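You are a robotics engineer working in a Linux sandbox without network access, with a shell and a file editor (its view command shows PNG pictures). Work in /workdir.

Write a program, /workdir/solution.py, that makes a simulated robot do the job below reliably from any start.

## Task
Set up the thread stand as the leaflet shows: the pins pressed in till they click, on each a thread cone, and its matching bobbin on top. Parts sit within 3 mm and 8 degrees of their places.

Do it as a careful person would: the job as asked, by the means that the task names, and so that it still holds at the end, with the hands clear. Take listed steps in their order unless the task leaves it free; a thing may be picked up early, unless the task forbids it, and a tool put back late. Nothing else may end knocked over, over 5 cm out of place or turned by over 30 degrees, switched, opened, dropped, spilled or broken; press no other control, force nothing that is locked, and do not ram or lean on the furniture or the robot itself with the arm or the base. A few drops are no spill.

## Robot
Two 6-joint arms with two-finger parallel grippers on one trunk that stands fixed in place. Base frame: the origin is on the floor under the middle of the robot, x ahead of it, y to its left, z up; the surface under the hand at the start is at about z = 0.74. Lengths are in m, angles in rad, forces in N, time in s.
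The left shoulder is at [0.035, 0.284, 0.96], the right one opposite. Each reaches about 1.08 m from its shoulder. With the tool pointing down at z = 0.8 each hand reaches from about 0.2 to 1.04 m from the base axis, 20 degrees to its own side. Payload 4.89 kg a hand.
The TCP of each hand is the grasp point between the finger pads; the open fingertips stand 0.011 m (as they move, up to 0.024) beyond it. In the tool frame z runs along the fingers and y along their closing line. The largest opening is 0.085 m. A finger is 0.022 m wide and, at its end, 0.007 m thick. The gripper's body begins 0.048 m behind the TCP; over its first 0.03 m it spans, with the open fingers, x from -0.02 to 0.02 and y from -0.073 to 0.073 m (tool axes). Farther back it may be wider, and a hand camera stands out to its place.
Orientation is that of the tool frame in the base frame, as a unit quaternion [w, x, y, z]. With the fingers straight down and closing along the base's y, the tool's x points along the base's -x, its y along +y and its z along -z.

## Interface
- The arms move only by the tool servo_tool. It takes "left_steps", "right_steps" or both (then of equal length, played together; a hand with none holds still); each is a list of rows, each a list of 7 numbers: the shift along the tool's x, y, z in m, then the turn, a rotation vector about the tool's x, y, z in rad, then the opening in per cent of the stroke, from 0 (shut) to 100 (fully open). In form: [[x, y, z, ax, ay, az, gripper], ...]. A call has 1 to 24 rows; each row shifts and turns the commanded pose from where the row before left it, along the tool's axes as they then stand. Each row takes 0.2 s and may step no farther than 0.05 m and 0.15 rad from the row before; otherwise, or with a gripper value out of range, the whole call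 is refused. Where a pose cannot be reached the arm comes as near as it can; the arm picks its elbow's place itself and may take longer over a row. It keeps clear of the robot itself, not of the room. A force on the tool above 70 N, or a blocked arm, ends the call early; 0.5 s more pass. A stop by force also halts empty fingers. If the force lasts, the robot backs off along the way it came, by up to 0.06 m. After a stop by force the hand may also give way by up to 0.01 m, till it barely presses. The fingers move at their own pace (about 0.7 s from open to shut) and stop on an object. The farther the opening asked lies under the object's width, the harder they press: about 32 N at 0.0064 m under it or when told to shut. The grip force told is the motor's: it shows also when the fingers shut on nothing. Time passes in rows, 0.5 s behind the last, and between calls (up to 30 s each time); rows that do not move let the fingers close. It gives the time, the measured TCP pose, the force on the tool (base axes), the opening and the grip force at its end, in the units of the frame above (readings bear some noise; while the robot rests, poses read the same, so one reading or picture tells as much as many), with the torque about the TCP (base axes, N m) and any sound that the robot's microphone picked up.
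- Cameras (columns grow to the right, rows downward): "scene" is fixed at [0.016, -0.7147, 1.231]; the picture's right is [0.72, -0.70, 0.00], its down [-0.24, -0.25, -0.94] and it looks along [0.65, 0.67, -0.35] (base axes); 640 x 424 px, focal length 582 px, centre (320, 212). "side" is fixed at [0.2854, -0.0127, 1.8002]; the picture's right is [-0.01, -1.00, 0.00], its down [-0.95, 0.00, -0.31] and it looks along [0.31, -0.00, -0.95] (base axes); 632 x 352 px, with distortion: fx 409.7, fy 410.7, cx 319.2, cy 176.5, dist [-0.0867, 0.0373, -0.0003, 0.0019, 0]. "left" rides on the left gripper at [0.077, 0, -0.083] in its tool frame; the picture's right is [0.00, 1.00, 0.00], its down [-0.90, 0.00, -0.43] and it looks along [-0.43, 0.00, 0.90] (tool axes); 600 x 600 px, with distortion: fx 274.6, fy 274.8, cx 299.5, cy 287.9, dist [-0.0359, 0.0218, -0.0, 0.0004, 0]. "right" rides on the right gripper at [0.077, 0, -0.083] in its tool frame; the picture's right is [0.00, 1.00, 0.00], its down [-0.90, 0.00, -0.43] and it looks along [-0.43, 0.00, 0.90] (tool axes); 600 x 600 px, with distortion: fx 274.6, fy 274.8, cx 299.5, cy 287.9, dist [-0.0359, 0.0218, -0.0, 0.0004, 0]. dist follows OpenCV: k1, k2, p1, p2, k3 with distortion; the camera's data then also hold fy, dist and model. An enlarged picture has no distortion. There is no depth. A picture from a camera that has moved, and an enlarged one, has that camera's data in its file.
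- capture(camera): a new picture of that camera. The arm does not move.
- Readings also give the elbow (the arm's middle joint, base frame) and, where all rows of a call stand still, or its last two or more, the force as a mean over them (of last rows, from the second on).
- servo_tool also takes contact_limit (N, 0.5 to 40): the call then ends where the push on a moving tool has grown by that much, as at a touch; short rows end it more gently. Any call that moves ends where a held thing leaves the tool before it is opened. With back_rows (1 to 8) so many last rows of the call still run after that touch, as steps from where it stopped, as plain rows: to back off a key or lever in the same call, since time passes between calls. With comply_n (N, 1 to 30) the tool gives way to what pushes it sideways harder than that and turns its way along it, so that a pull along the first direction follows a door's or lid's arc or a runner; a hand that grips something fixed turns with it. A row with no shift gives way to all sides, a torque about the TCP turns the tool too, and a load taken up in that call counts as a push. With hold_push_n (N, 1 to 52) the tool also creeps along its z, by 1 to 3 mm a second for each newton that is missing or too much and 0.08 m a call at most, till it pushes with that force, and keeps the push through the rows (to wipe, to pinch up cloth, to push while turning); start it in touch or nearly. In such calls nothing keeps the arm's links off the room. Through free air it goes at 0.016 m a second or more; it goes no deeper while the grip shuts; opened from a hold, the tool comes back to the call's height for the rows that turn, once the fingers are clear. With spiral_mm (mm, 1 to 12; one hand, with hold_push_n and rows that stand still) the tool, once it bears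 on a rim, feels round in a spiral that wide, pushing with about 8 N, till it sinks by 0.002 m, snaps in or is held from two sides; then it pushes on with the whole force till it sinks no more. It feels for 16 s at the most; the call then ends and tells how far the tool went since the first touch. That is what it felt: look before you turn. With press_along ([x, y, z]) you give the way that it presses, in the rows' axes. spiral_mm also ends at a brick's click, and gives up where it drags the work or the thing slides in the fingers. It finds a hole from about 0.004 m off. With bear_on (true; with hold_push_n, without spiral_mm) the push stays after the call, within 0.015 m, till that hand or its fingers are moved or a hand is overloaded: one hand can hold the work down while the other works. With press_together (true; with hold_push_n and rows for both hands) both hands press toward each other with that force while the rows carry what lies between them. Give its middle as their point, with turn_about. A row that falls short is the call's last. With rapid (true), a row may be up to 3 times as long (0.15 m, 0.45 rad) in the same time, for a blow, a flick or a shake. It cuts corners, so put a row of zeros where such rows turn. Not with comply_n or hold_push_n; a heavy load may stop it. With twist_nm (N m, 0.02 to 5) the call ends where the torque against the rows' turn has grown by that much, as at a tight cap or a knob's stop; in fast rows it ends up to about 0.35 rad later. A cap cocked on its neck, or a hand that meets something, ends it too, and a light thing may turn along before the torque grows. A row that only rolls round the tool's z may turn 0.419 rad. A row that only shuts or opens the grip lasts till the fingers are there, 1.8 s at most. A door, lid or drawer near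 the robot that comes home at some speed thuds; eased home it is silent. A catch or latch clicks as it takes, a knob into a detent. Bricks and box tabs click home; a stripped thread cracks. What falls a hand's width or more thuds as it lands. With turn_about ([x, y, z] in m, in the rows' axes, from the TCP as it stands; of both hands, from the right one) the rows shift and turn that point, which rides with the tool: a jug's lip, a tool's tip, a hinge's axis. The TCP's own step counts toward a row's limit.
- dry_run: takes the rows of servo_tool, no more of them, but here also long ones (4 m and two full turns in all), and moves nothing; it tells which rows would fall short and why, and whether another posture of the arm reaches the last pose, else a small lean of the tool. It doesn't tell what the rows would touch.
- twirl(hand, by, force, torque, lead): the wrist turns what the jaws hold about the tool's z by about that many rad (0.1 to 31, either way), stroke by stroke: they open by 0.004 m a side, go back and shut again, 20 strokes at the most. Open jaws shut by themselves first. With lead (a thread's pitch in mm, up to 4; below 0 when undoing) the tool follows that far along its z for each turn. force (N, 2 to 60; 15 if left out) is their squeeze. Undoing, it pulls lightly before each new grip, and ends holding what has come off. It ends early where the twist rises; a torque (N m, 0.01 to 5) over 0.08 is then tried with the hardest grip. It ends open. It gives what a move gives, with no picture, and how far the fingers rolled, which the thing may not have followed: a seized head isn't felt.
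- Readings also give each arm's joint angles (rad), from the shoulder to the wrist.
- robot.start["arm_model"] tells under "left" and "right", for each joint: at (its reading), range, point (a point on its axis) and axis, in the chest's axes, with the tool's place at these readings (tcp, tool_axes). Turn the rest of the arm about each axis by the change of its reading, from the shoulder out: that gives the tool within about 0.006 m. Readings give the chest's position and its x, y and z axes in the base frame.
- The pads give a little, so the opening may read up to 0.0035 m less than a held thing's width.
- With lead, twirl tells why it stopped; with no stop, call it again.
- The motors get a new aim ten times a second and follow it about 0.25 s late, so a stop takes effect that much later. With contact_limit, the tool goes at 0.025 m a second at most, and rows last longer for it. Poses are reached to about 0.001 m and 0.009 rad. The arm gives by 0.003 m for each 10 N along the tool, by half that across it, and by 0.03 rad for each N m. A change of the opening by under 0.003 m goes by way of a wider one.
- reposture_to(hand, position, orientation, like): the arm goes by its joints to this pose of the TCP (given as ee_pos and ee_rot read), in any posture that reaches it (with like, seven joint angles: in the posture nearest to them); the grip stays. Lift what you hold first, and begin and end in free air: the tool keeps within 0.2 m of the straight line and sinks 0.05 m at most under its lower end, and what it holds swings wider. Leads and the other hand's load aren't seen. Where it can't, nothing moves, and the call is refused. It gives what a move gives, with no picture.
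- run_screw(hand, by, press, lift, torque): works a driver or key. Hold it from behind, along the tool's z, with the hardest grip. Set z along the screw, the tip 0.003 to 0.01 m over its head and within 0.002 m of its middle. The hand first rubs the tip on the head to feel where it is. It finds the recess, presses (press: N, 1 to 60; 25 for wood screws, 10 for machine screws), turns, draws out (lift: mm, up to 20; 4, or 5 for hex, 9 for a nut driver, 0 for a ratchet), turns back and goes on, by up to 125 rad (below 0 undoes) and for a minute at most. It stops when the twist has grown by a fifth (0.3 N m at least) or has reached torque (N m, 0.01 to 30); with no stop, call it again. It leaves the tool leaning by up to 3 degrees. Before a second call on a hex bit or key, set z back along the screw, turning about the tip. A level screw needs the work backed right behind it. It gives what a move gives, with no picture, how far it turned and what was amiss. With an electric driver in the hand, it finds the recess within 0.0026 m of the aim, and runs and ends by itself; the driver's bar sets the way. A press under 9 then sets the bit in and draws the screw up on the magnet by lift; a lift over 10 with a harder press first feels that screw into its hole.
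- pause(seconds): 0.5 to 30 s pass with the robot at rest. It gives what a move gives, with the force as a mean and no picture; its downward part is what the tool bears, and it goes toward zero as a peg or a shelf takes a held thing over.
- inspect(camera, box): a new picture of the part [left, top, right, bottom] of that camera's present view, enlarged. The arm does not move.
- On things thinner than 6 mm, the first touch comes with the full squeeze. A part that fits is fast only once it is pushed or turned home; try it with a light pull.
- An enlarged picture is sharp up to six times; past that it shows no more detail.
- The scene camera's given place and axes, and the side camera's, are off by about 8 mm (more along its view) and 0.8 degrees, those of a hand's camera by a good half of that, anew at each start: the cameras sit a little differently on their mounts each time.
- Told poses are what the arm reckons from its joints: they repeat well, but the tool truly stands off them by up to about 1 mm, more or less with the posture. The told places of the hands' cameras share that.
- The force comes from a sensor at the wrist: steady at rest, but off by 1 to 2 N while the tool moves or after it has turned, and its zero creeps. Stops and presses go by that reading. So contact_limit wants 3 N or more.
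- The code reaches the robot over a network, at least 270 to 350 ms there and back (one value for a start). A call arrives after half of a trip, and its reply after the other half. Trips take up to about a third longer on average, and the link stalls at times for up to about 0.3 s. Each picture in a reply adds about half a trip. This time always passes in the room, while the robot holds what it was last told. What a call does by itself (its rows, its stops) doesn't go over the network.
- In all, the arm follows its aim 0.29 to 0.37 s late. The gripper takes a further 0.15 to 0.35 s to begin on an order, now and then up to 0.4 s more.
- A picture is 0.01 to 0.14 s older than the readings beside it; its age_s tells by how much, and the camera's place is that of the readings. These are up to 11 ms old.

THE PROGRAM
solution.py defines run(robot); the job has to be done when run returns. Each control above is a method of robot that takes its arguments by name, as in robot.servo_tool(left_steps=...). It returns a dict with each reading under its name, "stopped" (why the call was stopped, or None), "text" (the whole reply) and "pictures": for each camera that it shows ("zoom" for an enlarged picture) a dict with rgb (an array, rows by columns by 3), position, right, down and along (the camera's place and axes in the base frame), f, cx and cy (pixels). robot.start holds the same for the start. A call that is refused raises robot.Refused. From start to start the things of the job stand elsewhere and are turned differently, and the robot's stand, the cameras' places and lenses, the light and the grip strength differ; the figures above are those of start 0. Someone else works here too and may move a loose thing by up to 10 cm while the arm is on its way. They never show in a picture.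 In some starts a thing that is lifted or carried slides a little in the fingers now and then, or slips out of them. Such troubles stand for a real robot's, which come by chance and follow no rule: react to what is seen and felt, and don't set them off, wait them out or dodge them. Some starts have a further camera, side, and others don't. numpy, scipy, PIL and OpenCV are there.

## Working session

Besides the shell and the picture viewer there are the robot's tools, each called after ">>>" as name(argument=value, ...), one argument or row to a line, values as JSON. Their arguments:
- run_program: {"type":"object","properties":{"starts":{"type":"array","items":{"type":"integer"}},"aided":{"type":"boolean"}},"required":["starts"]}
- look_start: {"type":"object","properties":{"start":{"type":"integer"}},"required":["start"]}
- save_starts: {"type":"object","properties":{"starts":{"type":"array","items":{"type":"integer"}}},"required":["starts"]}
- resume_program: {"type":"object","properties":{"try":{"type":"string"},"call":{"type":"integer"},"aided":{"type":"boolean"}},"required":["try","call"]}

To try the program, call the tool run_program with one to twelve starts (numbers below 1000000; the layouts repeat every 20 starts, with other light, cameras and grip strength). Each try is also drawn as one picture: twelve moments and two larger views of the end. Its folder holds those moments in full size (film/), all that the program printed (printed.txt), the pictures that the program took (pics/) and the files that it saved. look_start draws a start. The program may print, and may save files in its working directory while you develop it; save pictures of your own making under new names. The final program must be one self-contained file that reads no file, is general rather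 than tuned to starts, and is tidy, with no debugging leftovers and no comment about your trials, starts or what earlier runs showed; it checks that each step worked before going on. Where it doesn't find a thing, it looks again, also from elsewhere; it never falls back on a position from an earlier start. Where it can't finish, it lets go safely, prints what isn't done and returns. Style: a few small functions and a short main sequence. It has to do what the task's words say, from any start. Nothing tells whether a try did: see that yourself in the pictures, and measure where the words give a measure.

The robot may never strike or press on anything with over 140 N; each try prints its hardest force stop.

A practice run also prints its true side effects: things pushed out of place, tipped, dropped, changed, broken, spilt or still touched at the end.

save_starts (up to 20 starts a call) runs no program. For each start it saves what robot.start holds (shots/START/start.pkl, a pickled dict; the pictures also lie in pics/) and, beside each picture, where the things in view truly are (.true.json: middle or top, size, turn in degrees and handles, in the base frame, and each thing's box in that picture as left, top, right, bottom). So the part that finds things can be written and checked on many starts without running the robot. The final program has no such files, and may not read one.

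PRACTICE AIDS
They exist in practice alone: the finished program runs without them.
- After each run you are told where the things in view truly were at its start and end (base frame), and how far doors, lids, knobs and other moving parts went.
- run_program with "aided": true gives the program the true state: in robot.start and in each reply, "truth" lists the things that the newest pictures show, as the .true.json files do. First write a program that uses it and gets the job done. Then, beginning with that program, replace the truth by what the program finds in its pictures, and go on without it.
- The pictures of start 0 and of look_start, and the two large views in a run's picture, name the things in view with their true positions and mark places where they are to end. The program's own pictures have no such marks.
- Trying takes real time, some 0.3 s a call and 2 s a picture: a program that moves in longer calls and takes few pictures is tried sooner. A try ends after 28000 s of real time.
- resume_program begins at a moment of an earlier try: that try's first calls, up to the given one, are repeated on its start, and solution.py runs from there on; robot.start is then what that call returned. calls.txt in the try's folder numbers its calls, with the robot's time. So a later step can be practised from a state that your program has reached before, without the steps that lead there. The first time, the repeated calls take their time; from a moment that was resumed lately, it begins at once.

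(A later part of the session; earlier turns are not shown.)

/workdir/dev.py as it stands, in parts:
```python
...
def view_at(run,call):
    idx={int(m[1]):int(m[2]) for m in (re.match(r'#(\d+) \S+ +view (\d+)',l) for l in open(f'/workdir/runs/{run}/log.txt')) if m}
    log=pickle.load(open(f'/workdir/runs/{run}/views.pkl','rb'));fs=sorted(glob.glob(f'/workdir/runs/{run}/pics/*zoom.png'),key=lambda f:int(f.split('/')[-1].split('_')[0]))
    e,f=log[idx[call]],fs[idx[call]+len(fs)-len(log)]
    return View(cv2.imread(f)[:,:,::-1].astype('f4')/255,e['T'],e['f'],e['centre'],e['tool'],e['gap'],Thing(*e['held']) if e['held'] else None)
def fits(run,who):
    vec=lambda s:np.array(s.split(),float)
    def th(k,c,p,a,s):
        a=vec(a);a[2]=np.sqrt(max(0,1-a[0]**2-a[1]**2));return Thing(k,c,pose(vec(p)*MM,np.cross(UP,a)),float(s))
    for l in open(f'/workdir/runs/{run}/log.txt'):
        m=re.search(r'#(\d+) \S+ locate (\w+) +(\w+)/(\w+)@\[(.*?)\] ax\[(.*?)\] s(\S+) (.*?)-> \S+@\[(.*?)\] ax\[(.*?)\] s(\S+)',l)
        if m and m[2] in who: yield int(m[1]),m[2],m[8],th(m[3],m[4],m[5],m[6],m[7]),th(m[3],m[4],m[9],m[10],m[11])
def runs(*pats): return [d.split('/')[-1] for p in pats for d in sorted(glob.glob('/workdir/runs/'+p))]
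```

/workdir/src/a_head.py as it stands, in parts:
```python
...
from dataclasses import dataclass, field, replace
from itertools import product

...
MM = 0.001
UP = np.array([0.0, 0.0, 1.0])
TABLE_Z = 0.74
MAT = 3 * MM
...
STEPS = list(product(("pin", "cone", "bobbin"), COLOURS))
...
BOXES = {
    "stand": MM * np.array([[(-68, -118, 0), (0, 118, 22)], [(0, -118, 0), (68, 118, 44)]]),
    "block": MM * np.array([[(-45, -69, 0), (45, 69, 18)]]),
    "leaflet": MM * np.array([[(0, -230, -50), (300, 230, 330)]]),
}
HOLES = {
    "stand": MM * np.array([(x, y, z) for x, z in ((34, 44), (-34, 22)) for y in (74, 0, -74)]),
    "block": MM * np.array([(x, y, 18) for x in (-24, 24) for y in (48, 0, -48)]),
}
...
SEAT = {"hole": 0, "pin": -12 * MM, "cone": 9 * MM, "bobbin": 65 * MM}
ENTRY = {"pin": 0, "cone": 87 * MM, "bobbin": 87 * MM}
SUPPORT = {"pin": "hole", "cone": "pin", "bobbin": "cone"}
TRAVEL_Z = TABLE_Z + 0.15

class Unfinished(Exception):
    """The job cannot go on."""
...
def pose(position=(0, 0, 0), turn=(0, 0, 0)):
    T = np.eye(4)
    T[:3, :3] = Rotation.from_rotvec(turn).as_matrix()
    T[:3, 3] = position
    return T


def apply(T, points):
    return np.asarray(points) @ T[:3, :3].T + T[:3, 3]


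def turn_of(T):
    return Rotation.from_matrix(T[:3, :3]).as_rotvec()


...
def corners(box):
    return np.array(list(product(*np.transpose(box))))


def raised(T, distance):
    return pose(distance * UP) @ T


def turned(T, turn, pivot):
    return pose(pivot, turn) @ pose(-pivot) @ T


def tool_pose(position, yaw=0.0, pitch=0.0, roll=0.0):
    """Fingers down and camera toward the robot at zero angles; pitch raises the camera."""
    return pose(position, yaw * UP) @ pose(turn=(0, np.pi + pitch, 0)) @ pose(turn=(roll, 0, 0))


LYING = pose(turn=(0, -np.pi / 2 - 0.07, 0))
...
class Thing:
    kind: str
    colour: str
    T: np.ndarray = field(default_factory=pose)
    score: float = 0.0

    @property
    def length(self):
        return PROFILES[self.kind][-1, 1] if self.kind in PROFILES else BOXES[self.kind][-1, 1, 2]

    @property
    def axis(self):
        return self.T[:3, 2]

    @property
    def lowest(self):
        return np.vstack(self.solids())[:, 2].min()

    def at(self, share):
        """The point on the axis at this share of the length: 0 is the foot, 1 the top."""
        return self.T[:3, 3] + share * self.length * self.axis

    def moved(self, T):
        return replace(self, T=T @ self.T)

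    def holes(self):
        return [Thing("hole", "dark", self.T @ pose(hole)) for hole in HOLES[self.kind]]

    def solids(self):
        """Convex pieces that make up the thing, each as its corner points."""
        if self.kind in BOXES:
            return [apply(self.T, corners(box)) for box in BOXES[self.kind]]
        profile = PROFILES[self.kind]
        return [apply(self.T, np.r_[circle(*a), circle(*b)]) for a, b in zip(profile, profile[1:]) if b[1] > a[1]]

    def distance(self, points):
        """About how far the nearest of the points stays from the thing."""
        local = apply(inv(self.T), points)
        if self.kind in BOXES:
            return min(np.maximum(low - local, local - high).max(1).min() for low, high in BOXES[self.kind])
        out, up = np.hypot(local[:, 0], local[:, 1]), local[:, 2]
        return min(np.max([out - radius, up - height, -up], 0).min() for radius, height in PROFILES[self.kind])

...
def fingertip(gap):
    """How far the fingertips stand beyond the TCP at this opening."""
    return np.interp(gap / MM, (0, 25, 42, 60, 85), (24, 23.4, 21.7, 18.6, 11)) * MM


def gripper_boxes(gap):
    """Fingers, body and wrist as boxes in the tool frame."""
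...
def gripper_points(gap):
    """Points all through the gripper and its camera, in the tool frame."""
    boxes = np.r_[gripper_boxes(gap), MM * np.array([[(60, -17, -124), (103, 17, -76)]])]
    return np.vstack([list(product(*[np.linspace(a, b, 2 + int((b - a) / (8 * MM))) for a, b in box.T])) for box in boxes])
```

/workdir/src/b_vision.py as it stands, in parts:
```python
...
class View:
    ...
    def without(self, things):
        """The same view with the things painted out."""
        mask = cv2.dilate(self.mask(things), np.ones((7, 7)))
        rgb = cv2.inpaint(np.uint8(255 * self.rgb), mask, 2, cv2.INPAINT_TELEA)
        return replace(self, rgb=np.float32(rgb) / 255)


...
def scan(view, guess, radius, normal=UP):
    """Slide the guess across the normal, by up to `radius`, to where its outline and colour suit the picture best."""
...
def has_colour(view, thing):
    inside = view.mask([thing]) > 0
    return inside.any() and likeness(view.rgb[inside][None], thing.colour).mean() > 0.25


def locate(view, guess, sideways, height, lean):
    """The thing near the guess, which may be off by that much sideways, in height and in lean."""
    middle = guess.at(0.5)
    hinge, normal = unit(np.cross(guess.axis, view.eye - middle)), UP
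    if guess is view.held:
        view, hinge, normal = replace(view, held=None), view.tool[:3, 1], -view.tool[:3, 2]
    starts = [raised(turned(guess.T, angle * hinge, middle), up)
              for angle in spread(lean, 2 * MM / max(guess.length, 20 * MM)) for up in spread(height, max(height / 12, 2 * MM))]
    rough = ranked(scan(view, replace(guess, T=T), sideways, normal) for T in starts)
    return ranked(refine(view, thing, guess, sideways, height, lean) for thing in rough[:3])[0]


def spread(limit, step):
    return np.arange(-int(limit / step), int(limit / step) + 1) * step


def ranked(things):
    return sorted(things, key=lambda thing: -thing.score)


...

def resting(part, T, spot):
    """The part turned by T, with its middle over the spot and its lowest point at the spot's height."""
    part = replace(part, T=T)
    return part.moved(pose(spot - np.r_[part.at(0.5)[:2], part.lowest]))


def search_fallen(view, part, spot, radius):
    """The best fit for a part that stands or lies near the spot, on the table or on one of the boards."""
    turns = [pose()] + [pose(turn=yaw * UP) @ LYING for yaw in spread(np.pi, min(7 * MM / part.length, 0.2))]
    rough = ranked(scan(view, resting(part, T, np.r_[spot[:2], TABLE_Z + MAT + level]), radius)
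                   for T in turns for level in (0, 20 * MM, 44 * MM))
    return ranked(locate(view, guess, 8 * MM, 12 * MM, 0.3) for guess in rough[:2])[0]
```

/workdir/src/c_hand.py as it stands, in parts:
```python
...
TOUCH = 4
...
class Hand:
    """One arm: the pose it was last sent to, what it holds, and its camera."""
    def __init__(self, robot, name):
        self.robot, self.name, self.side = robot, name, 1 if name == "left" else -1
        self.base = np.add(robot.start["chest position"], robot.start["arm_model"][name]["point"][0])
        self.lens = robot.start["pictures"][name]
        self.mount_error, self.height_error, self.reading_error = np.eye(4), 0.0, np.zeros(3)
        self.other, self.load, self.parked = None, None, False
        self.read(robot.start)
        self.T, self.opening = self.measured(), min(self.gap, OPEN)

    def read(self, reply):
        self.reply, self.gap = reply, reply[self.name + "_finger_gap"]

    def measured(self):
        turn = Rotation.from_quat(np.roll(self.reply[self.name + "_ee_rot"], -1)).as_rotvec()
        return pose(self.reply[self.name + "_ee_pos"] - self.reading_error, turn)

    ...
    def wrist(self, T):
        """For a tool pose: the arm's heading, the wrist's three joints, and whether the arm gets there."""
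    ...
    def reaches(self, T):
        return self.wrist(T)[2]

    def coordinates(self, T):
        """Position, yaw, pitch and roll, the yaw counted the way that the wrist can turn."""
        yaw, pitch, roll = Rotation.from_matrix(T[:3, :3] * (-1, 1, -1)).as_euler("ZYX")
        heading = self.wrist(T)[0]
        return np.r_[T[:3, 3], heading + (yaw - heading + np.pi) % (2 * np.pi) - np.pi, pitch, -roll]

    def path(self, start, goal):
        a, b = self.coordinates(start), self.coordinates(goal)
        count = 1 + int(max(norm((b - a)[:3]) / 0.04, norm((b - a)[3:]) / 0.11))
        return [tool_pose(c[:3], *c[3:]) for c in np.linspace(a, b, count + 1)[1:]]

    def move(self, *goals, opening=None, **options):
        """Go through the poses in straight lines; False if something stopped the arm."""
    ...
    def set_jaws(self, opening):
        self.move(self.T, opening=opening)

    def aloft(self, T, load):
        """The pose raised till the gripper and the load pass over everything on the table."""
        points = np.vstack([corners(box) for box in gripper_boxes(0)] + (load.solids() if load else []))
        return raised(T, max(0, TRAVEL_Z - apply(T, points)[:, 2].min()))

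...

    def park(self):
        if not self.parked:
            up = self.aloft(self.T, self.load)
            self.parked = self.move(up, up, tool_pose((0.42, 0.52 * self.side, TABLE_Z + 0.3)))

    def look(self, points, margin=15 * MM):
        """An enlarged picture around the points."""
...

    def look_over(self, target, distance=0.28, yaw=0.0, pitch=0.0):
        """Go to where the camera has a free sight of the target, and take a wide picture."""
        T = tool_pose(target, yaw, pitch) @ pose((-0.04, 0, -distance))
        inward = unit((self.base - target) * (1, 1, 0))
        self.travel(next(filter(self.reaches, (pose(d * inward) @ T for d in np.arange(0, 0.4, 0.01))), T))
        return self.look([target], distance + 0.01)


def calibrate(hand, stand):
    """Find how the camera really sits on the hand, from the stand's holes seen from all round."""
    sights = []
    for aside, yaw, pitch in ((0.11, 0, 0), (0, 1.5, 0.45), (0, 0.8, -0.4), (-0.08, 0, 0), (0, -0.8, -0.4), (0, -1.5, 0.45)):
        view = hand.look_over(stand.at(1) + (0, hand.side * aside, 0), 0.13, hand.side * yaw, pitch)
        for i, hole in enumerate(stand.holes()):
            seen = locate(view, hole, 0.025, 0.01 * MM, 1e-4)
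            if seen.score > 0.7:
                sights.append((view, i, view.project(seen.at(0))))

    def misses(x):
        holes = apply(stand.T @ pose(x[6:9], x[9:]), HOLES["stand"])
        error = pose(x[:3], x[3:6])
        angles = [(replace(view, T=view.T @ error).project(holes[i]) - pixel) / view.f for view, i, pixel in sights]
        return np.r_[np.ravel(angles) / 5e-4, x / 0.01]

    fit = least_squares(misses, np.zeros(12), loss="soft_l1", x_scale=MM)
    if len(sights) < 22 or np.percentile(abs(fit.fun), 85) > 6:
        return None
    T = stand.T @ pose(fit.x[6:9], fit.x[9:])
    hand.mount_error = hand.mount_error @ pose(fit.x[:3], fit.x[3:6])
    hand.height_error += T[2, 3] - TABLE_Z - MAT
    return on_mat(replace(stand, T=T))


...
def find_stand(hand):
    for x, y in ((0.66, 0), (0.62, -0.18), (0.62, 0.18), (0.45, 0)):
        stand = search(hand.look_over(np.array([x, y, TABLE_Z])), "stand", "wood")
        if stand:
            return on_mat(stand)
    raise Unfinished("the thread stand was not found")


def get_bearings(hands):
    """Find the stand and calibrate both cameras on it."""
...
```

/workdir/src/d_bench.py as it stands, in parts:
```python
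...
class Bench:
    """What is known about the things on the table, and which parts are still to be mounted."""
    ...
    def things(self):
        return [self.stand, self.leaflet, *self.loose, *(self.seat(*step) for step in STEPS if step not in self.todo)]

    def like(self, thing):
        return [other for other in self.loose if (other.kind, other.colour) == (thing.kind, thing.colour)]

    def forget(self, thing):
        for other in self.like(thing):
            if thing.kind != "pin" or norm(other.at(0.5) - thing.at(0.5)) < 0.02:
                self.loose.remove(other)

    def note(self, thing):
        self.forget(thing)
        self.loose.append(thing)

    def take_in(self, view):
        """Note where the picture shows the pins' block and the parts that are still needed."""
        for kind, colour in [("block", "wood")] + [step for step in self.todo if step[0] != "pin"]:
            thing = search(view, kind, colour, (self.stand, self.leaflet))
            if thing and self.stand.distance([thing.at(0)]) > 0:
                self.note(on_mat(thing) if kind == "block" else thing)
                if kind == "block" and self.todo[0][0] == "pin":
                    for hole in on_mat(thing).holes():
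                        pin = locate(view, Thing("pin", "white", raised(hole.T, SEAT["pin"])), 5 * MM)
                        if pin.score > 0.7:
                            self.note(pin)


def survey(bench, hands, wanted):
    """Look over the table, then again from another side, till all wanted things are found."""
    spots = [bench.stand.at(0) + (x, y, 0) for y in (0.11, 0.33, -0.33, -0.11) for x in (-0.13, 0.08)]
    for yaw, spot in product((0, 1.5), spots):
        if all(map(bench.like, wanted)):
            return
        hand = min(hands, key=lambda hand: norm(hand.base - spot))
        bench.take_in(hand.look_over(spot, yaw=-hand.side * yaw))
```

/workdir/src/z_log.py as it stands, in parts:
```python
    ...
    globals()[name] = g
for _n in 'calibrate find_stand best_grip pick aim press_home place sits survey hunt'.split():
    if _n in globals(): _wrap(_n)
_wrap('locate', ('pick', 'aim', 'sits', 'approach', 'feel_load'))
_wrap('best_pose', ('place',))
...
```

View /workdir/v/a.png

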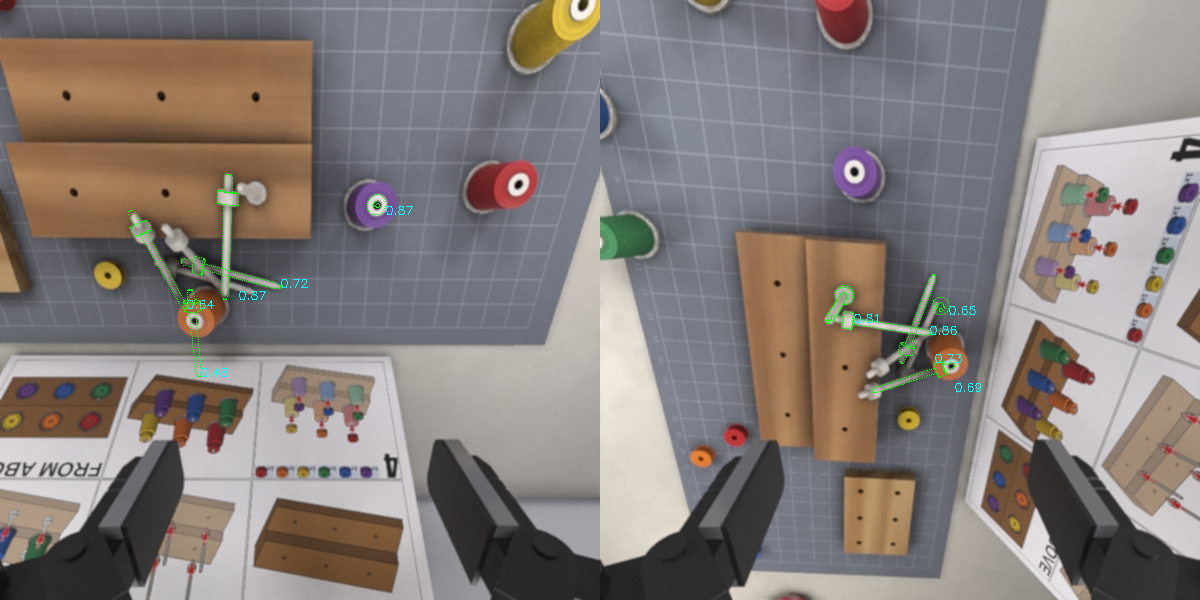

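```bash
cd /workdir && python - <<'EOF'
s=open('src/a_head.py').read()
s=s.replace('''    @property
    def lowest(self):
        return np.vstack(self.solids())[:, 2].min()
''','''    @property
    def points(self):
        return np.vstack(self.solids())

    @property
    def lying(self):
        return abs(self.axis[2]) < 0.9
''').replace("TRAVEL_Z = TABLE_Z + 0.15","TRAVEL_Z = TABLE_Z + 0.16")
s=s.replace('''    def holes(self):''','''    def resting(self, T, spot):
        """The thing turned as T, with its middle over the spot and its lowest point at the spot's height."""
        thing = replace(self, T=T)
        return thing.moved(pose(spot - np.r_[thing.at(0.5)[:2], thing.points[:, 2].min()]))

    def holes(self):''')
open('src/a_head.py','w').write(s)

s=open('src/b_vision.py').read()
s=s[:s.index('\n\ndef resting(')]
s+='''

def search_fallen(view, part, spot, radius):
    """Roughly where a part lies or stands near the spot, on the table or on one of the boards."""
    turns = [pose(turn=yaw * UP) @ LYING for yaw in spread(np.pi, min(7 * MM / part.length, 0.2))]
    return ranked(scan(view, part.resting(T, np.r_[spot[:2], TABLE_Z + MAT + level]), radius)
                  for T in turns + [pose()] * (part.kind != "pin") for level in (0, 20 * MM, 44 * MM))[0]
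'''
s=s.replace('''              for angle in spread(lean, 2 * MM / max(guess.length, 20 * MM)) for up in spread(height, max(height / 12, 2 * MM))]''',
'''              for angle in spread(lean, max(lean / 12, 2 * MM / max(guess.length, 20 * MM)))
              for up in spread(height, max(height / 12, 2 * MM))]''')
open('src/b_vision.py','w').write(s)

s=open('src/c_hand.py').read()
s=s.replace('''        self.other, self.load, self.parked = None, None, False
''','''        self.other, self.load, self.source, self.parked, self.clicks = None, None, None, False, 0
''').replace('''        self.reply, self.gap = reply, reply[self.name + "_finger_gap"]
''','''        self.reply, self.gap = reply, reply[self.name + "_finger_gap"]
        self.clicks += any(sound in reply.get("text", "") for sound in ("snap", "click"))
''')
old=s[s.index('    def aloft(self'):s.index('    def park(self')]
new='''    def aloft(self, T, load, level=TRAVEL_Z):
        """The pose raised till the gripper and the load are above the level."""
        points = np.vstack([corners(box) for box in gripper_boxes(0)] + (load.solids() if load else []))
        return raised(T, max(0, level - apply(T, points)[:, 2].min()))

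    def travel(self, goal, opening=None):
        """Go up, across and down to the goal, unless it is very near, with the other arm out of the way."""
        self.other.park()
        self.parked = False
        step = inv(self.T) @ goal
        if norm(step[:3, 3]) < 0.01 and norm(turn_of(step)) < 0.15:
            return self.move(goal, goal, opening=opening)
        up, over = self.aloft(self.T, self.load), self.aloft(goal, self.load)
        return self.move(up, up, *(self.aloft(T, self.load) for T in self.path(up, over)), over, goal, goal, opening=opening)

'''
s=s.replace(old,new)
s=s.replace('''    def look_over(self, target, distance=0.28, yaw=0.0, pitch=0.0):
        """Go to where the camera has a free sight of the target, and take a wide picture."""''','''    def look_over(self, target, distance=0.28, margin=0.29, yaw=0.0, pitch=0.0):
        """Go to where the camera has a free sight of the target, and take a picture of all within the margin."""''')
s=s.replace("return self.look([target], distance + 0.01)","return self.look([target], margin)").replace("0.13, hand.side * yaw, pitch)","0.13, 0.14, hand.side * yaw, pitch)")
open('src/c_hand.py','w').write(s)

s=open('src/d_bench.py').read()
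s=s.replace('''    def forget(self, thing):''','''    def lacks(self, part):
        """Whether fewer such parts are known than are still to be mounted."""
        return len(self.like(part)) < sum(kind == part.kind and part.colour in (colour, "white") for kind, colour in self.todo)

    def clear_spot(self, part):
        """The part as it would rest on the roomiest spot in front of the stand, its foot away from the robot if it lies."""
        spots = [self.stand.at(0) + (-0.13, y, 0) for y in spread(0.24, 0.02)]
        others = [thing for thing in self.loose if thing is not part]
        lane = np.outer(np.arange(-0.2, 0.06, 0.02), (1, 0, 0))
        spot = max(spots, key=lambda spot: min([0.1] + [thing.distance(spot + lane) for thing in others]) - 0.05 * abs(spot[1]))
        return part.resting(LYING if part.lying or part.kind == "pin" else pose(), spot)

    def forget(self, thing):''')
s=s.replace("raised(hole.T, SEAT[\"pin\"])), 5 * MM)","raised(hole.T, SEAT[\"pin\"])), 5 * MM, MM, 0.04)")
s=s[:s.index('def survey(')]
s+='''def hunt(bench, hand, view, part, spot):
    """Look closely at what in this picture is most like the fallen part, and note it if it is."""
    known = [thing for thing in bench.things() if thing.kind not in HOLES]
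    part = search_fallen(view.without(known), part, spot, 0.15)
    if has_colour(view, part):
        view = hand.look_over(part.at(0.5), 0.18, 0.08).without(known)
        part = locate(view, search_fallen(view, part, part.at(0.5), 0.03), 15 * MM, 30 * MM, 0.8)
        if part.score > 0.65 and has_colour(view, part):
            bench.note(part)


def survey(bench, hands, wanted, near=None):
    """Look over the table, then again from another side, till the wanted parts are found.

    Given the place near which a part went missing, begin there and reckon that it may have fallen.
    """
    spots = [bench.stand.at(0) + (x, y, 0) for y in (0.11, 0.33, -0.33, -0.11) for x in (-0.13, 0.08)]
    if near is not None:
        spots = sorted([np.r_[near[:2], TABLE_Z], *spots], key=lambda spot: norm((spot - near)[:2]))
    for yaw, spot in product((0, 1.5), spots):
        if not any(map(bench.lacks, wanted)):
            return
        hand = min(hands, key=lambda hand: norm(hand.base - spot) + 0.1 * hand.parked)
        view = hand.look_over(spot, yaw=-hand.side * yaw)
        bench.take_in(view)
        if near is not None and bench.lacks(wanted[0]):
            hunt(bench, hand, view, wanted[0], spot)
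'''
open('src/d_bench.py','w').write(s)
EOF
cat > src/e_task.py <<'EOF'


# ---------------------------------------------------------------- choosing a grip

WIDTH = {"pin": 6 * MM, "cone": 33 * MM, "bobbin": 25 * MM}
SLACK = 14 * MM
# The height on each standing part at which it is pinched, and how far the fingertips reach past that point.
PINCH = {"pin": (83 * MM, 16 * MM), "cone": (42 * MM, 11 * MM), "bobbin": (6.5 * MM, 4 * MM)}


def best_pose(bench, hand, part, load):
    """(Cost, tool pose) for the roomiest way to hold the part as `load` where it is."""
    gripper = gripper_points(WIDTH[part.kind] + SLACK)
    others = [thing for thing in bench.things() if thing.kind in BOXES
              or 0.01 < norm((thing.at(0.5) - part.at(0.5))[:2]) < 0.18 + 0.2 * part.lying]
    floor = part.points[:, 2].min() + 1.5 * MM
    options = [(np.inf, None)]
    for yaw in np.arange(24) * np.pi / 12:
        T = part.T @ pose(turn=yaw * UP) @ inv(load.T)
        T = raised(T, max(0, floor - apply(T, gripper[gripper[:, 2] > 0])[:, 2].min()))
        points, (heading, wrist, reached) = apply(T, gripper), hand.wrist(T)
        yaw, pitch, roll = hand.coordinates(T)[3:]
        if (reached and hand.reaches(raised(hand.aloft(T, load), 0.02)) and abs(pitch) < 1.2 and abs(roll) < 0.5
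                and points[:, 2].min() > TABLE_Z and wrist[:, 2].min() > TABLE_Z + 0.08):
            room = min(min(thing.distance(points), thing.distance(wrist) - 0.07) for thing in others)
            twist = abs(yaw - heading) + abs(yaw - hand.coordinates(hand.T)[3])
            if room > -MM:
                options.append((10 * MM / np.clip(room, MM, 15 * MM) + 0.1 * twist + 1.5 * abs(pitch) + 30 * part.lying * abs(roll), T))
    return min(options, key=lambda option: option[0])


def best_grip(bench, hands, part, goal):
    """(Hand, tool pose) for a grip that suits both where the part is and where it goes, or (None, None)."""
    height, depth = PINCH[part.kind]
    options = [(np.inf, None, None)]
    for pitch in (0, -0.25, 0.25, -0.5, 0.5) + (-1.0, 1.0, -1.5, 1.5) * int(goal.lying):
        grip = tool_pose((part.length / 2 if part.lying else height) * UP, 0, pitch)
        load = replace(part, T=inv(grip @ pose((0, 0, depth - fingertip(WIDTH[part.kind])))))
        for hand in hands:
            cost, T = best_pose(bench, hand, part, load)
            options.append((cost + best_pose(bench, hand, goal, load)[0] + abs(pitch) + 0.2 * hand.parked, hand, T))
        if min(option[0] for option in options) < 3:
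            break
    return min(options, key=lambda option: option[0])[1:]


def choose(bench, hands, seat):
    """The nearest part for the seat that can be taken, and where to: the seat, or first a clear spot."""
    for part in sorted(bench.like(seat), key=lambda part: norm(part.at(0) - seat.at(0))):
        for goal in (seat, bench.clear_spot(part)):
            if best_grip(bench, hands, part, goal)[0]:
                return part, goal
    raise Unfinished(f"no {seat.colour} {seat.kind} was found within reach")


# ---------------------------------------------------------------- picking and placing

def holds(hand):
    """Whether the fingers still have the part between them."""
    if hand.reply["stopped"]:
        hand.set_jaws(0)
    return abs(hand.gap / WIDTH[hand.load.kind] - 1) < 0.6


def release(hand):
    hand.set_jaws(hand.gap + SLACK)
    hand.load = None
    up = hand.aloft(hand.T, None)
    hand.move(up, up)


def set_down(hand, T=None):
    """Put the held part down at this tool pose, or else where it was taken from."""
    T = hand.source.T @ inv(hand.load.T) if T is None else T
    if holds(hand) and hand.travel(raised(T, 0.035)):
        hand.move(raised(T, -5 * MM), contact_limit=TOUCH)
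    release(hand)


def pick(bench, hands, part, goal):
    """Take the part, looking at it from high up and from close by; gives the hand that has it."""
    hand, T = best_grip(bench, hands, part, goal)
    hand.travel(hand.aloft(T, None), opening=WIDTH[part.kind] + SLACK)
    for margin in (0.08, 0.03):
        view = hand.look([part.at(0), part.at(1)], margin)
        bench.forget(part)
        if margin > 0.05:
            bench.take_in(view)
        part = locate(view, part, 12 * MM, 6 * MM, 0.25 if part.lying else min(8 * MM / part.length, 0.25))
        if part.score < 0.55 or not has_colour(view, part):
            return None
        bench.note(part)
        T = best_grip(bench, [hand], part, goal)[1]
        if T is None or not hand.travel(hand.aloft(T, None, part.points[:, 2].max() + 0.015)):
            return None
    if not hand.move(T, T, contact_limit=TOUCH):
        if hand.T[2, 3] - T[2, 3] > 3 * MM:
            return None
        hand.move(raised(hand.T, 1.5 * MM))
    hand.set_jaws(0)
    hand.load, hand.source = part.moved(inv(hand.T)), part
    bench.forget(part)
    return hand if holds(hand) else release(hand)


def see_load(view):
    """The held part, which may have slid down in the fingers, or tipped, or both."""
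    slid = locate(view, view.held, 3 * MM, 25 * MM, 0.02)
    tipped = locate(view, view.held, 12 * MM, MM if slid.score > 0.75 else 25 * MM, 0.3)
    return tipped if tipped.score > slid.score + 0.04 else slid


def aim(bench, hand, kind, colour):
    """From one picture of the held part and its support: the tool pose that seats the part, or None."""
    support = bench.seat(SUPPORT[kind], colour)
    view = hand.look(np.r_[support.points, hand.held.points])
    held = see_load(view)
    if held.score < 0.5:
        return None
    hand.load = held.moved(inv(hand.T))
    if norm(held.at(0) - view.held.at(0)) > 8 * MM:
        return None
    seen = locate(replace(view, held=held), support, 15 * MM, 0.1 * MM, 0.002)
    if seen.score < 0.5:
        bench.stand = find_stand(hand)
        return None
    bench.stand = bench.stand.moved(pose((seen.at(1) - support.at(1)) * (1, 1, 0)))
    upright = turned(hand.T, np.cross(held.axis, UP), held.at(0))
    return pose(bench.seat(kind, colour).at(0) - held.at(0)) @ upright


def press_home(hand, goal):
    """Push the held pin till it clicks."""
    for beyond in (7.5 * MM, 12 * MM):
        if not hand.clicks:
            hand.move(raised(goal, -beyond), raised(goal, -beyond), contact_limit=30)
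            hand.move(hand.measured(), hand.measured())
    return hand.clicks > 0


def place(bench, hand, kind, colour):
    """Bring the held part to its seat and let go; True if it is known to sit there."""
    stroke = ENTRY[kind] - SEAT[kind]
    for nudge in (0, 0, 0, 1.5, -1.5, 3, -3):
        goal = best_pose(bench, hand, bench.seat(kind, colour), hand.load)[1]
        if goal is None:
            break
        hand.travel(raised(goal @ pose((0 if kind == "pin" else -0.015, 0, 0)), stroke + 0.025))
        if not holds(hand):
            break
        goal = aim(bench, hand, kind, colour)
        if goal is None:
            continue
        goal, hand.clicks = goal @ pose((nudge * MM, 0, 0)), 0
        entry = raised(goal, stroke + 5 * MM)
        if hand.move(entry, entry):
            hand.move(raised(goal, -4 * MM), contact_limit=TOUCH)
        entered = hand.T[2, 3] - goal[2, 3] < 9 * MM
        if not holds(hand) or entered and (kind != "pin" or press_home(hand, goal)):
            release(hand)
            return kind == "pin" and hand.clicks > 0 or sits(bench, hand, bench.seat(kind, colour))
    return False


def sits(bench, hand, seat):
    """Whether a picture shows a cone or bobbin on its seat; a part seen beside it is noted as loose."""
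    part = locate(hand.look(seat.points), seat, 12 * MM, 6 * MM, 0.04)
    if part.score > 0.55 and seat.kind != "pin" and norm(part.at(0) - seat.at(0)) < 4 * MM:
        return True
    if part.score > 0.55:
        bench.note(part)
    return False


# ---------------------------------------------------------------- the job

def mount(bench, hands, kind, colour):
    """Get one part onto its seat, finding it again if it is moved or falls."""
    for _ in range(10):
        seat = bench.seat(kind, colour)
        survey(bench, hands, [seat], near=min(hands, key=lambda hand: hand.parked).T[:3, 3])
        part, goal = choose(bench, hands, seat)
        hand = pick(bench, hands, part, goal)
        if hand and goal is not seat:
            set_down(hand, best_pose(bench, hand, goal, hand.load)[1])
        elif hand and place(bench, hand, kind, colour):
            return
        elif hand and hand.load:
            set_down(hand)
    raise Unfinished(f"the {kind} for the {colour} place could not be mounted")


def run(robot):
    hands = right, left = Hand(robot, "right"), Hand(robot, "left")
    right.other, left.other = left, right
    todo = list(STEPS)
    try:
        bench = Bench(get_bearings(hands), todo)
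        survey(bench, hands, [bench.seat(*step) for step in STEPS])
        for step in STEPS:
            mount(bench, hands, *step)
            todo.remove(step)
        print("The thread stand is set up.")
    except (Unfinished, robot.Refused) as reason:
        print(f"Stopped: {reason}. Not done:", ", ".join(f"{colour} {kind}" for kind, colour in todo))
    for hand in hands:
        if hand.load:
            set_down(hand)
        hand.park()
EOF
cat > t24.py <<'EOF'
exec(open('dev.py').read())
rows=[];t0=time.time()
for r in runs('009*','010*'):
    for n,who,arg,g,t in fits(r,('aim',)):
        if arg.strip()!='0.006' or t.kind not in sys.argv[1]: continue
        v=view_at(r,n);g=v.held
        a=locate(v,g,.003,.025,.02);b=locate(v,g,.012,.001,.3)
        ea,eb=[(f.at(0)-g.at(0))@v.tool[:3,:3]*1000 for f in (a,b)]
        rows.append([a.score,b.score-a.score,ea[0],eb[0]])
        if b.score>a.score+.03 or a.score<.78 or norm(ea)>3: print(r,n,t.kind,'%.2f %.2f'%(a.score,b.score),ea,eb)
print(np.percentile(rows,[0,5,50,95,100],axis=0).T,(time.time()-t0)/len(rows))
EOF
(python t24.py pin > o1 & python t24.py cone,bobbin > o2; wait); cat o1 o2; grep -h "heard" runs/010*/log.txt | sed -E 's/.*heard: ([^|]*).*/\1/' | sort | uniq -c
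```

```text
009_start4 66 pin 0.83 0.89 [-0.46  0.02  2.28] [ 0.73  0.04 -0.  ]
010_start10 68 pin 0.71 0.71 [-0.58  0.49 -3.27] [-8.    0.52 -1.9 ]
010_start10 72 pin 0.72 0.85 [-1.29 -0.08 -2.11] [-3.04 -0.04 -0.03]
010_start10 105 pin 0.78 0.76 [0.43 0.31 0.37] [-0.05  0.08 -0.02]
010_start11 112 pin 0.91 0.86 [ 0.35 -0.09  4.66] [ 1.67 -0.13  0.05]
010_start12 96 pin 0.82 0.88 [-0.68  0.02  1.69] [0.19 0.02 0.01]
010_start2 112 pin 0.81 0.88 [-0.52  0.13  1.75] [ 0.33  0.11 -0.  ]
010_start6 64 pin 0.81 0.87 [-0.07 -0.05  2.65] [ 1.2  -0.05  0.01]
010_start6 96 pin 0.79 0.87 [-0.4  -0.11  1.71] [ 0.37 -0.08  0.02]
010_start7 82 pin 0.94 0.56 [-0.19 -0.19 18.43] [ 1.84 -0.01 -0.34]
010_start7 87 pin 0.71 0.80 [-0.84 -0.15  2.54] [-2.06 -0.21  0.04]
010_start7 92 pin 0.74 0.64 [-0.73  0.14  1.98] [-3.36  0.19 -0.76]
010_start8 128 pin 0.76 0.70 [-0.66  0.11  0.53] [-3.23 -0.19 -0.96]
010_start9 48 pin 0.83 0.89 [-0.73  0.07  2.14] [0.34 0.02 0.  ]
010_start9 64 pin 0.80 0.89 [-0.54  0.01  1.41] [ 0.17 -0.03  0.  ]
[[ 0.71  0.77  0.85  0.91  0.98]
 [-0.39 -0.13 -0.    0.07  0.13]
 [-1.29 -0.8  -0.08  0.49  1.29]
 [-8.   -3.16  0.    1.23  1.84]] 0.5099925751035864
010_start10 281 bobbin 0.66 0.77 [-0.23 -0.03  0.2 ] [ 0.26  0.07 -0.11]
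010_start10 286 bobbin 0.59 0.76 [-0.38 -0.14 -0.22] [ 0.34  0.27 -0.16]
010_start13 175 cone 0.88 0.94 [0.73 0.27 0.88] [0.91 0.39 0.06]
[[ 0.59  0.89  0.94  0.97  0.98]
 [-0.02 -0.01  0.    0.01  0.17]
 [-0.73 -0.53 -0.08  0.49  1.1 ]
 [-0.87 -0.59 -0.09  0.6   1.16]] 0.41055186641843694
      1 pop
     68 snap
      1 thud 
```

```bash
cd /workdir && sed -i 's/for thing in rough\[:3\])\[0\]/for thing in [guess, *rough[:3]])[0]/' src/b_vision.py && sed -i 's/if b.score>a.score+.03 or a.score<.78 or norm(ea)>3:/if max(a.score,b.score)<.83 or norm(ea if a.score>b.score else eb)>1.3:/' t24.py && python t24.py pin
```

```text
009_start0 64 pin 0.82 0.82 [-0.04 -0.08  0.36] [ 0.06 -0.07 -0.  ]
009_start0 132 pin 0.82 0.82 [-0.27 -0.1  -0.66] [-0.48 -0.11 -0.01]
010_start10 68 pin 0.71 0.86 [-0.58  0.49 -3.27] [-2.86  0.92 -0.04]
010_start10 72 pin 0.72 0.85 [-1.29 -0.08 -2.11] [-3.04 -0.04 -0.03]
010_start11 112 pin 0.91 0.86 [ 0.35 -0.09  4.66] [ 1.67 -0.13  0.05]
010_start13 48 pin 0.82 0.82 [-0.33  0.04  0.04] [-0.33  0.04  0.01]
010_start13 112 pin 0.80 0.80 [ 0.25 -0.   -0.47] [ 0.11 -0.01 -0.03]
010_start13 128 pin 0.82 0.82 [ 0.15  0.05 -0.46] [ 0.01  0.05 -0.03]
010_start7 66 pin 0.80 0.80 [-0.76 -0.02 -0.09] [-0.84 -0.03 -0.  ]
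010_start7 82 pin 0.94 0.56 [-0.19 -0.19 18.43] [ 1.84 -0.01 -0.34]
010_start7 87 pin 0.71 0.80 [-0.84 -0.15  2.54] [-2.06 -0.21  0.04]
010_start7 92 pin 0.78 0.78 [ 0.02  0.09 -0.05] [0.03 0.16 0.  ]
010_start7 108 pin 0.83 0.83 [-0.21 -0.02  0.16] [-0.17 -0.02  0.  ]
010_start7 140 pin 0.83 0.83 [-0.85 -0.01  0.54] [-0.75 -0.02  0.01]
[[ 0.71  0.8   0.87  0.91  0.98]
 [-0.39 -0.03 -0.    0.01  0.16]
 [-1.29 -0.74  0.14  0.75  1.29]
 [-3.04 -0.83  0.11  1.15  1.84]] 0.5194686488671736
```

```bash
cd /workdir && python - <<'EOF'
s=open('src/e_task.py').read()
s=s.replace("    return tipped if tipped.score > slid.score + 0.04 else slid\n","    return ranked([slid, tipped])[0]\n")
open('src/e_task.py','w').write(s)
s=open('src/z_log.py').read()
s=s.replace("('pick', 'aim', 'sits', 'approach', 'feel_load')","('pick', 'aim', 'sits', 'see_load', 'hunt')").replace("survey hunt'","survey search_fallen set_down choose'")
open('src/z_log.py','w').write(s)
EOF
cat src/[a-z]_*.py > solution.py; python -m pyflakes solution.py 2>&1 | head; cat t15.py
```

```text
python3.13: No module named pyflakes
exec(open('dev.py').read())
class R: pass
import collections
for n in range(20):
    r=R();r.start=pickle.load(open(f'shots/{n}/start.pkl','rb'))
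    hands=[Hand(r,'right'),Hand(r,'left')]
    tr=truth(n);pins=[]
    for f in glob.glob(f'/workdir/shots/{n}/pics/*.true.json'):
        d=json.load(open(f));d=d if isinstance(d,list) else d.get('things',d)
        pins+=[t['centre'] for t in d if 'pin' in t['name']]
    pins=np.array(pins);b=np.r_[pins[:,0].min()+.024,pins[:,1].max()-.048,.743]
    block=Thing('block','wood',pose(b));stand=Thing('stand','wood',pose(b-(.075,-.235,0)))
    bench=Bench(stand,list(STEPS));bench.note(block)
    for h in block.holes(): bench.note(Thing('pin','white',raised(h.T,-.012)))
    for (k,c),t in tr.items(): bench.note(Thing(k,c,pose(np.array(t['centre'])-PROFILES[k][-1,1]/2*UP)))
    out=[];t0=time.time()
    for st in STEPS:
        seat=bench.seat(*st);part=min(bench.like(seat),key=lambda p:norm(p.at(0)-seat.at(0)))
        h,T=best_grip(bench,hands,part,seat)
        if h:
            load=part.moved(inv(T));c1=best_pose(bench,h,part,load)[0];h.T=T;bench.forget(part);c2,T2=best_pose(bench,h,seat,load);h.T=T2
            a=h.coordinates(T);out.append('%s%s%s'%(h.name[0],'' if abs(a[4])<.01 else 'p%.2f'%a[4],'' if max(c1,c2)<1.3 else '(%.1f %.1f)'%(c1,c2)))
        else: out.append('NONE');bench.forget(part)
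        bench.todo.remove(st)
    print(n,stand.at(0)[:2],*out,round(time.time()-t0))
```

```bash
cd /workdir && python - <<'EOF'
s=open('t15.py').read()
s=s[:s.index('    out=[];t0')].replace('range(20)','(0,3,10,15)')
s+='''    rng=np.random.default_rng(n)
    for kind in ('pin','cone','bobbin'):
        out=[];t0=time.time()
        seat=bench.seat(kind,'orange')
        for i in range(8):
            while True:
                spot=stand.at(0)+(rng.uniform(-.15,.14),rng.uniform(-.36,.25),0)
                part=seat.resting(pose(turn=rng.uniform(-3.14,3.14)*UP)@LYING,spot)
                if min(t.distance(part.points) for t in bench.things())>0: break
            bench.loose.append(part)
            h,T=best_grip(bench,hands,part,seat)
            if h: out.append('direct%.2f'%h.coordinates(T)[4])
            else:
                g=bench.clear_spot(part);h,T=best_grip(bench,hands,part,g)
                bench.loose.remove(part);h2,T2=best_grip(bench,hands,g,seat);bench.loose.append(part)
                out.append('via%s/%s'%(h and round(h.coordinates(T)[4],2),h2 and round(h2.coordinates(T2)[4],2))+('' if h else '(%.0f)'%(1000*min(t.distance([part.at(.5)]) for t in bench.things() if t is not part))))
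            bench.loose.remove(part)
        print(n,kind,*out,round(time.time()-t0))
        for st in STEPS:
            if st[0]==kind: bench.todo.remove(st)
        bench.loose=[t for t in bench.loose if t.kind!=kind]
'''
open('t25.py','w').write(s)
EOF
(python t15.py > o1 2>&1 & python t25.py > o2 2>&1; wait); cat o1 o2
```

```text
0 [ 0.69 -0.03] r r r r r r l l l l l l l r r r r l 7
1 [0.64 0.02] l r r r r r l l l l l l r r r l l r 7
2 [ 0.64 -0.03] r r r r r r l l l l l l r l r l l(1.5 0.9) r 7
3 [ 0.64 -0.03] r r r r r r l l l l l l r l rp0.25(1.8 1.1) l r l 9
4 [0.74 0.02] rp-0.25 r r r r r l l l l l l l lp-0.25(1.3 1.1) r r l r 8
5 [0.64 0.07] l r l r r r l l l l r r r r l l l l 8
6 [0.64 0.02] l r r r r r l l l l l l r l r r l l 8
7 [ 0.64 -0.13] r r r r r r l l l l r r r l r l r r 7
8 [ 0.64 -0.03] r r r r r r l l l l l l r l l l l(1.3 0.9) r 8
9 [ 0.64 -0.03] r r r r r r l l l l l l r l l r l r 7
10 [0.74 0.02] rp-0.25 r r r r r l l l l l l r rp-0.25(1.4 1.1) l r l l 7
11 [ 0.64 -0.03] r r r r r r l l l l l l r l r l l l(1.5 0.7) 7
12 [ 0.69 -0.08] r r r r r r l l r l r l r r r r r r 7
13 [0.64 0.02] l r r r r r l l l l l l l r l r r l 7
14 [ 0.69 -0.13] r r r r r r l l lp-0.25 l r l r l r r r r 7
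15 [ 0.74 -0.13] r r r r r r l r rp-0.25 l l lp-0.25 r r r r l r 7
16 [ 0.64 -0.03] r r r r r r r r l r l l r r l r r r 7
17 [0.69 0.07] lp-0.25 r r r r r l r l l r l r r r r r r 8
18 [ 0.69 -0.08] r r r r r r l l r r l l r r r r r r 7
19 [0.69 0.07] lp-0.25 r r r r r l l l l l l r r l r l r 7
0 pin via-0.14/None via0.14/None via-0.14/None via-0.14/None via-0.14/None viaNone/None(5) via-0.14/None via-0.14/None 14
0 cone via-0.14/None via-0.14/None via-0.14/None via-0.14/None via0.14/None via0.64/None via-0.14/None via0.14/None 18
0 bobbin via0.14/None via-0.14/None viaNone/None(20) via-0.14/None viaNone/None(70) viaNone/None(74) direct1.14 viaNone/None(17) 19
3 pin viaNone/None(13) viaNone/None(11) via-0.14/None viaNone/None(12) via-0.14/None viaNone/None(-4) via-0.14/None viaNone/None(9) 16
3 cone via-0.14/None via-0.14/None viaNone/None(30) via-0.14/None via-0.14/None via-0.14/None via-0.14/None via-0.14/None 20
3 bobbin via-0.14/None via-0.14/None via-0.14/None via-0.14/None via-0.14/None via0.14/None via-0.62/None via-0.62/None 21
10 pin viaNone/None(39) via-0.14/None viaNone/None(17) via-0.14/None via-0.14/None via-0.14/None viaNone/None(3) via-0.14/None 13
10 cone via0.14/None direct1.14 viaNone/None(21) via-0.14/None via-0.14/None via-0.14/None via-0.62/None via-0.14/None 15
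10 bobbin via-0.14/None via-0.14/None via-0.14/None via-0.14/None via0.14/None via0.14/None direct1.14 viaNone/None(20) 16
15 pin via-0.14/None viaNone/None(2) via-0.14/None viaNone/None(4) via0.14/None direct1.14 via0.62/None viaNone/None(4) 11
15 cone via-0.14/None viaNone/None(21) via-0.14/None via-0.14/None via0.14/None via-0.14/None via-0.14/None direct1.14 14
15 bobbin via-0.14/None via0.14/None direct1.14 via-0.14/None viaNone/None(44) via-0.14/None via-0.14/None via-0.14/None 15
```

```bash
cd /workdir && cat > t26.py <<'EOF'
exec(open('dev.py').read())
class R: pass
r=R();r.start=pickle.load(open(f'shots/0/start.pkl','rb'))
h=Hand(r,'right');print(h.base,r.start['arm_model']['right']['range'])
for p in (1.14,0.85):
  for x in (.51,.61):
    for y in (.1,0,-.1,-.2,-.3):
        print(p,x,y,''.join('#' if h.reaches(tool_pose((x,y,.77),a,p)) and h.reaches(tool_pose((x,y,.95),a,p)) else '.' for a in np.arange(36)*np.pi/18), ''.join(str(int(min(9,(h.wrist(tool_pose((x,y,.77),a,p))[1][:,2].min()-.74)/.02))) for a in np.arange(36)*np.pi/18))
EOF
python t26.py
```

```text
[ 0.06 -0.42  0.96] [[-2.96706, 2.96706], [-1.65806, 1.95477], [0.0, 0.0], [0.03491, 2.86234], [-1.15192, 4.76475], [-2.96706, 2.96706], [-3.05433, 3.05433]]
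1.14 0.51 0.1 ..........####..#####...####..###### 666666666666666543222222222356666666
1.14 0.51 0 ##############..####...####..####### 666666666666666432222222223566666666
1.14 0.51 -0.1 #############..####...####..######## 666666666666665322222222235666666666
1.14 0.51 -0.2 ############..####.........######### 666666666666654322222223466666666666
1.14 0.51 -0.3 ###########..###.........########### 666666666666543222222235666666666666
1.14 0.61 0.1 ...........##...####...#####..####.. 666666666666666432222222223356666666
1.14 0.61 0 .........####..#####...####..######. 666666666666665332222222223566666666
1.14 0.61 -0.1 #.....######..#####...####..######## 666666666666664322222222235666666666
1.14 0.61 -0.2 ###########...####...####..######### 666666666666643222222222356666666666
1.14 0.61 -0.3 ###########..####...####..########## 666666666666432222222234566666666666
0.85 0.51 0.1 ##......#############..############# 999999999999999877665555566789999999
0.85 0.51 0 ####################...############# 999999999999999876655555667899999999
0.85 0.51 -0.1 ####################..############## 999999999999998766555556678999999999
0.85 0.51 -0.2 ###################.....############ 999999999999987666555566789999999999
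0.85 0.51 -0.3 ################.........########### 999999999999876655556678999999999999
0.85 0.61 0.1 ..........###########..############. 999999999999999876655555666789999999
0.85 0.61 0 #......#############..############## 999999999999998766655556667899999999
0.85 0.61 -0.1 ###################..############### 999999999999987766555556678999999999
0.85 0.61 -0.2 ##################..################ 999999999999987665555566789999999999
0.85 0.61 -0.3 #################..################# 999999999999876655556667899999999999
```

```bash
cd /workdir && python - <<'EOF'
s=open('src/d_bench.py').read()
old=s[s.index('    def clear_spot('):s.index('    def forget(')]
new='''    def clear_spots(self, part):
        """The part as it could rest in front of the stand, the roomiest ways first."""
        turns = [pose(turn=yaw * UP) @ LYING for yaw in (-2.3, -1.7, 1.7, 2.3)] if part.lying or part.kind == "pin" else [pose()]
        spots = [part.resting(T, self.stand.at(0) + (-0.145, y, 0)) for T in turns for y in spread(0.25, 0.04)]
        room = {spot: min(thing.distance(spot.points) for thing in self.things() if thing is not part) for spot in spots}
        return sorted((spot for spot in spots if room[spot] > 0.02), key=room.get, reverse=True)

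'''
s=s.replace(old,new)
open('src/d_bench.py','w').write(s)
s=open('src/e_task.py').read()
old=s[s.index('        for goal in (seat, bench.clear_spot(part)):'):s.index('    raise Unfinished(f"no {seat.colour}')]
new='''        if best_grip(bench, hands, part, seat)[0]:
            return part, seat
        for spot in islice((spot for spot in bench.clear_spots(part) if best_grip(bench, hands, spot, seat)[0]), 12):
            if best_grip(bench, hands, part, spot)[0]:
                return part, spot
'''
s=s.replace(old,new)
open('src/e_task.py','w').write(s)
s=open('t25.py').read()
old=s[s.index('            h,T=best_grip(bench,hands,part,seat)'):s.index('            bench.loose.remove(part)\n        print')]
new='''            like=bench.like;bench.like=lambda t:[part]
            try:
                _,g=choose(bench,hands,seat);h,T=best_grip(bench,hands,part,g)
                out.append(('direct%.2f' if g is seat else 'via%.2f')%h.coordinates(T)[4])
            except Unfinished: out.append('NONE(%.0f)'%(1000*min(t.distance([part.at(.5)]) for t in bench.things() if t is not part)))
            bench.like=like
'''
open('t25.py','w').write(s.replace(old,new).replace('(0,3,10,15)','eval(sys.argv[1])'))
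EOF
sed -i 's/from itertools import product/from itertools import islice, product/' src/a_head.py
(python t25.py 0,3 > o1 2>&1 & python t25.py 10,15 > o2 2>&1; wait); cat o1 o2; cat src/[a-z]_*.py > solution.py
```

```text
0 pin via0.14 via0.14 via-0.14 via0.14 via0.14 NONE(5) via0.14 via0.14 25
0 cone via0.14 via-0.14 via0.14 via-0.14 via0.14 via0.64 via0.14 via0.14 24
0 bobbin via0.14 via0.14 NONE(20) via-0.14 via-0.14 via0.14 direct1.14 NONE(17) 77
3 pin NONE(13) NONE(11) via0.62 NONE(12) via-0.64 NONE(-4) NONE(28) NONE(9) 75
3 cone NONE(28) NONE(40) NONE(30) NONE(54) NONE(46) NONE(37) NONE(39) NONE(27) 91
3 bobbin via-0.14 via-0.14 via0.14 via0.14 via0.14 via0.14 via-0.62 via-0.62 27
10 pin via0.14 via-0.14 NONE(17) via0.14 via-0.14 via0.14 NONE(3) via-0.14 60
10 cone via0.14 direct1.14 NONE(21) via0.14 via-0.14 via0.14 via0.62 via-0.14 41
10 bobbin via0.14 via-0.14 via-0.14 via0.64 via0.14 via0.14 direct1.14 NONE(20) 48
15 pin via0.14 NONE(2) via0.14 NONE(4) via0.14 direct1.14 via0.62 NONE(4) 51
15 cone via-0.14 NONE(21) via-0.14 via-0.14 via0.14 via-0.14 via-0.14 direct1.14 46
15 bobbin via-0.14 via0.14 direct1.14 via0.14 NONE(44) via0.14 via0.14 via0.14 38
```

```bash
cd /workdir && python - <<'EOF'
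s=open('src/d_bench.py').read()
s=s.replace("""        spots = [part.resting(T, self.stand.at(0) + (-0.145, y, 0)) for T in turns for y in spread(0.25, 0.04)]
""","""        spots = [part.resting(T, self.stand.at(0) + (x, y, 0)) for T in turns for x in (-0.15, -0.05) for y in spread(0.3, 0.04)]
""").replace("rest in front of the stand,","rest on the mat,")
open('src/d_bench.py','w').write(s)
EOF
cat src/[a-z]_*.py > solution.py
```

```text
(no output)
```

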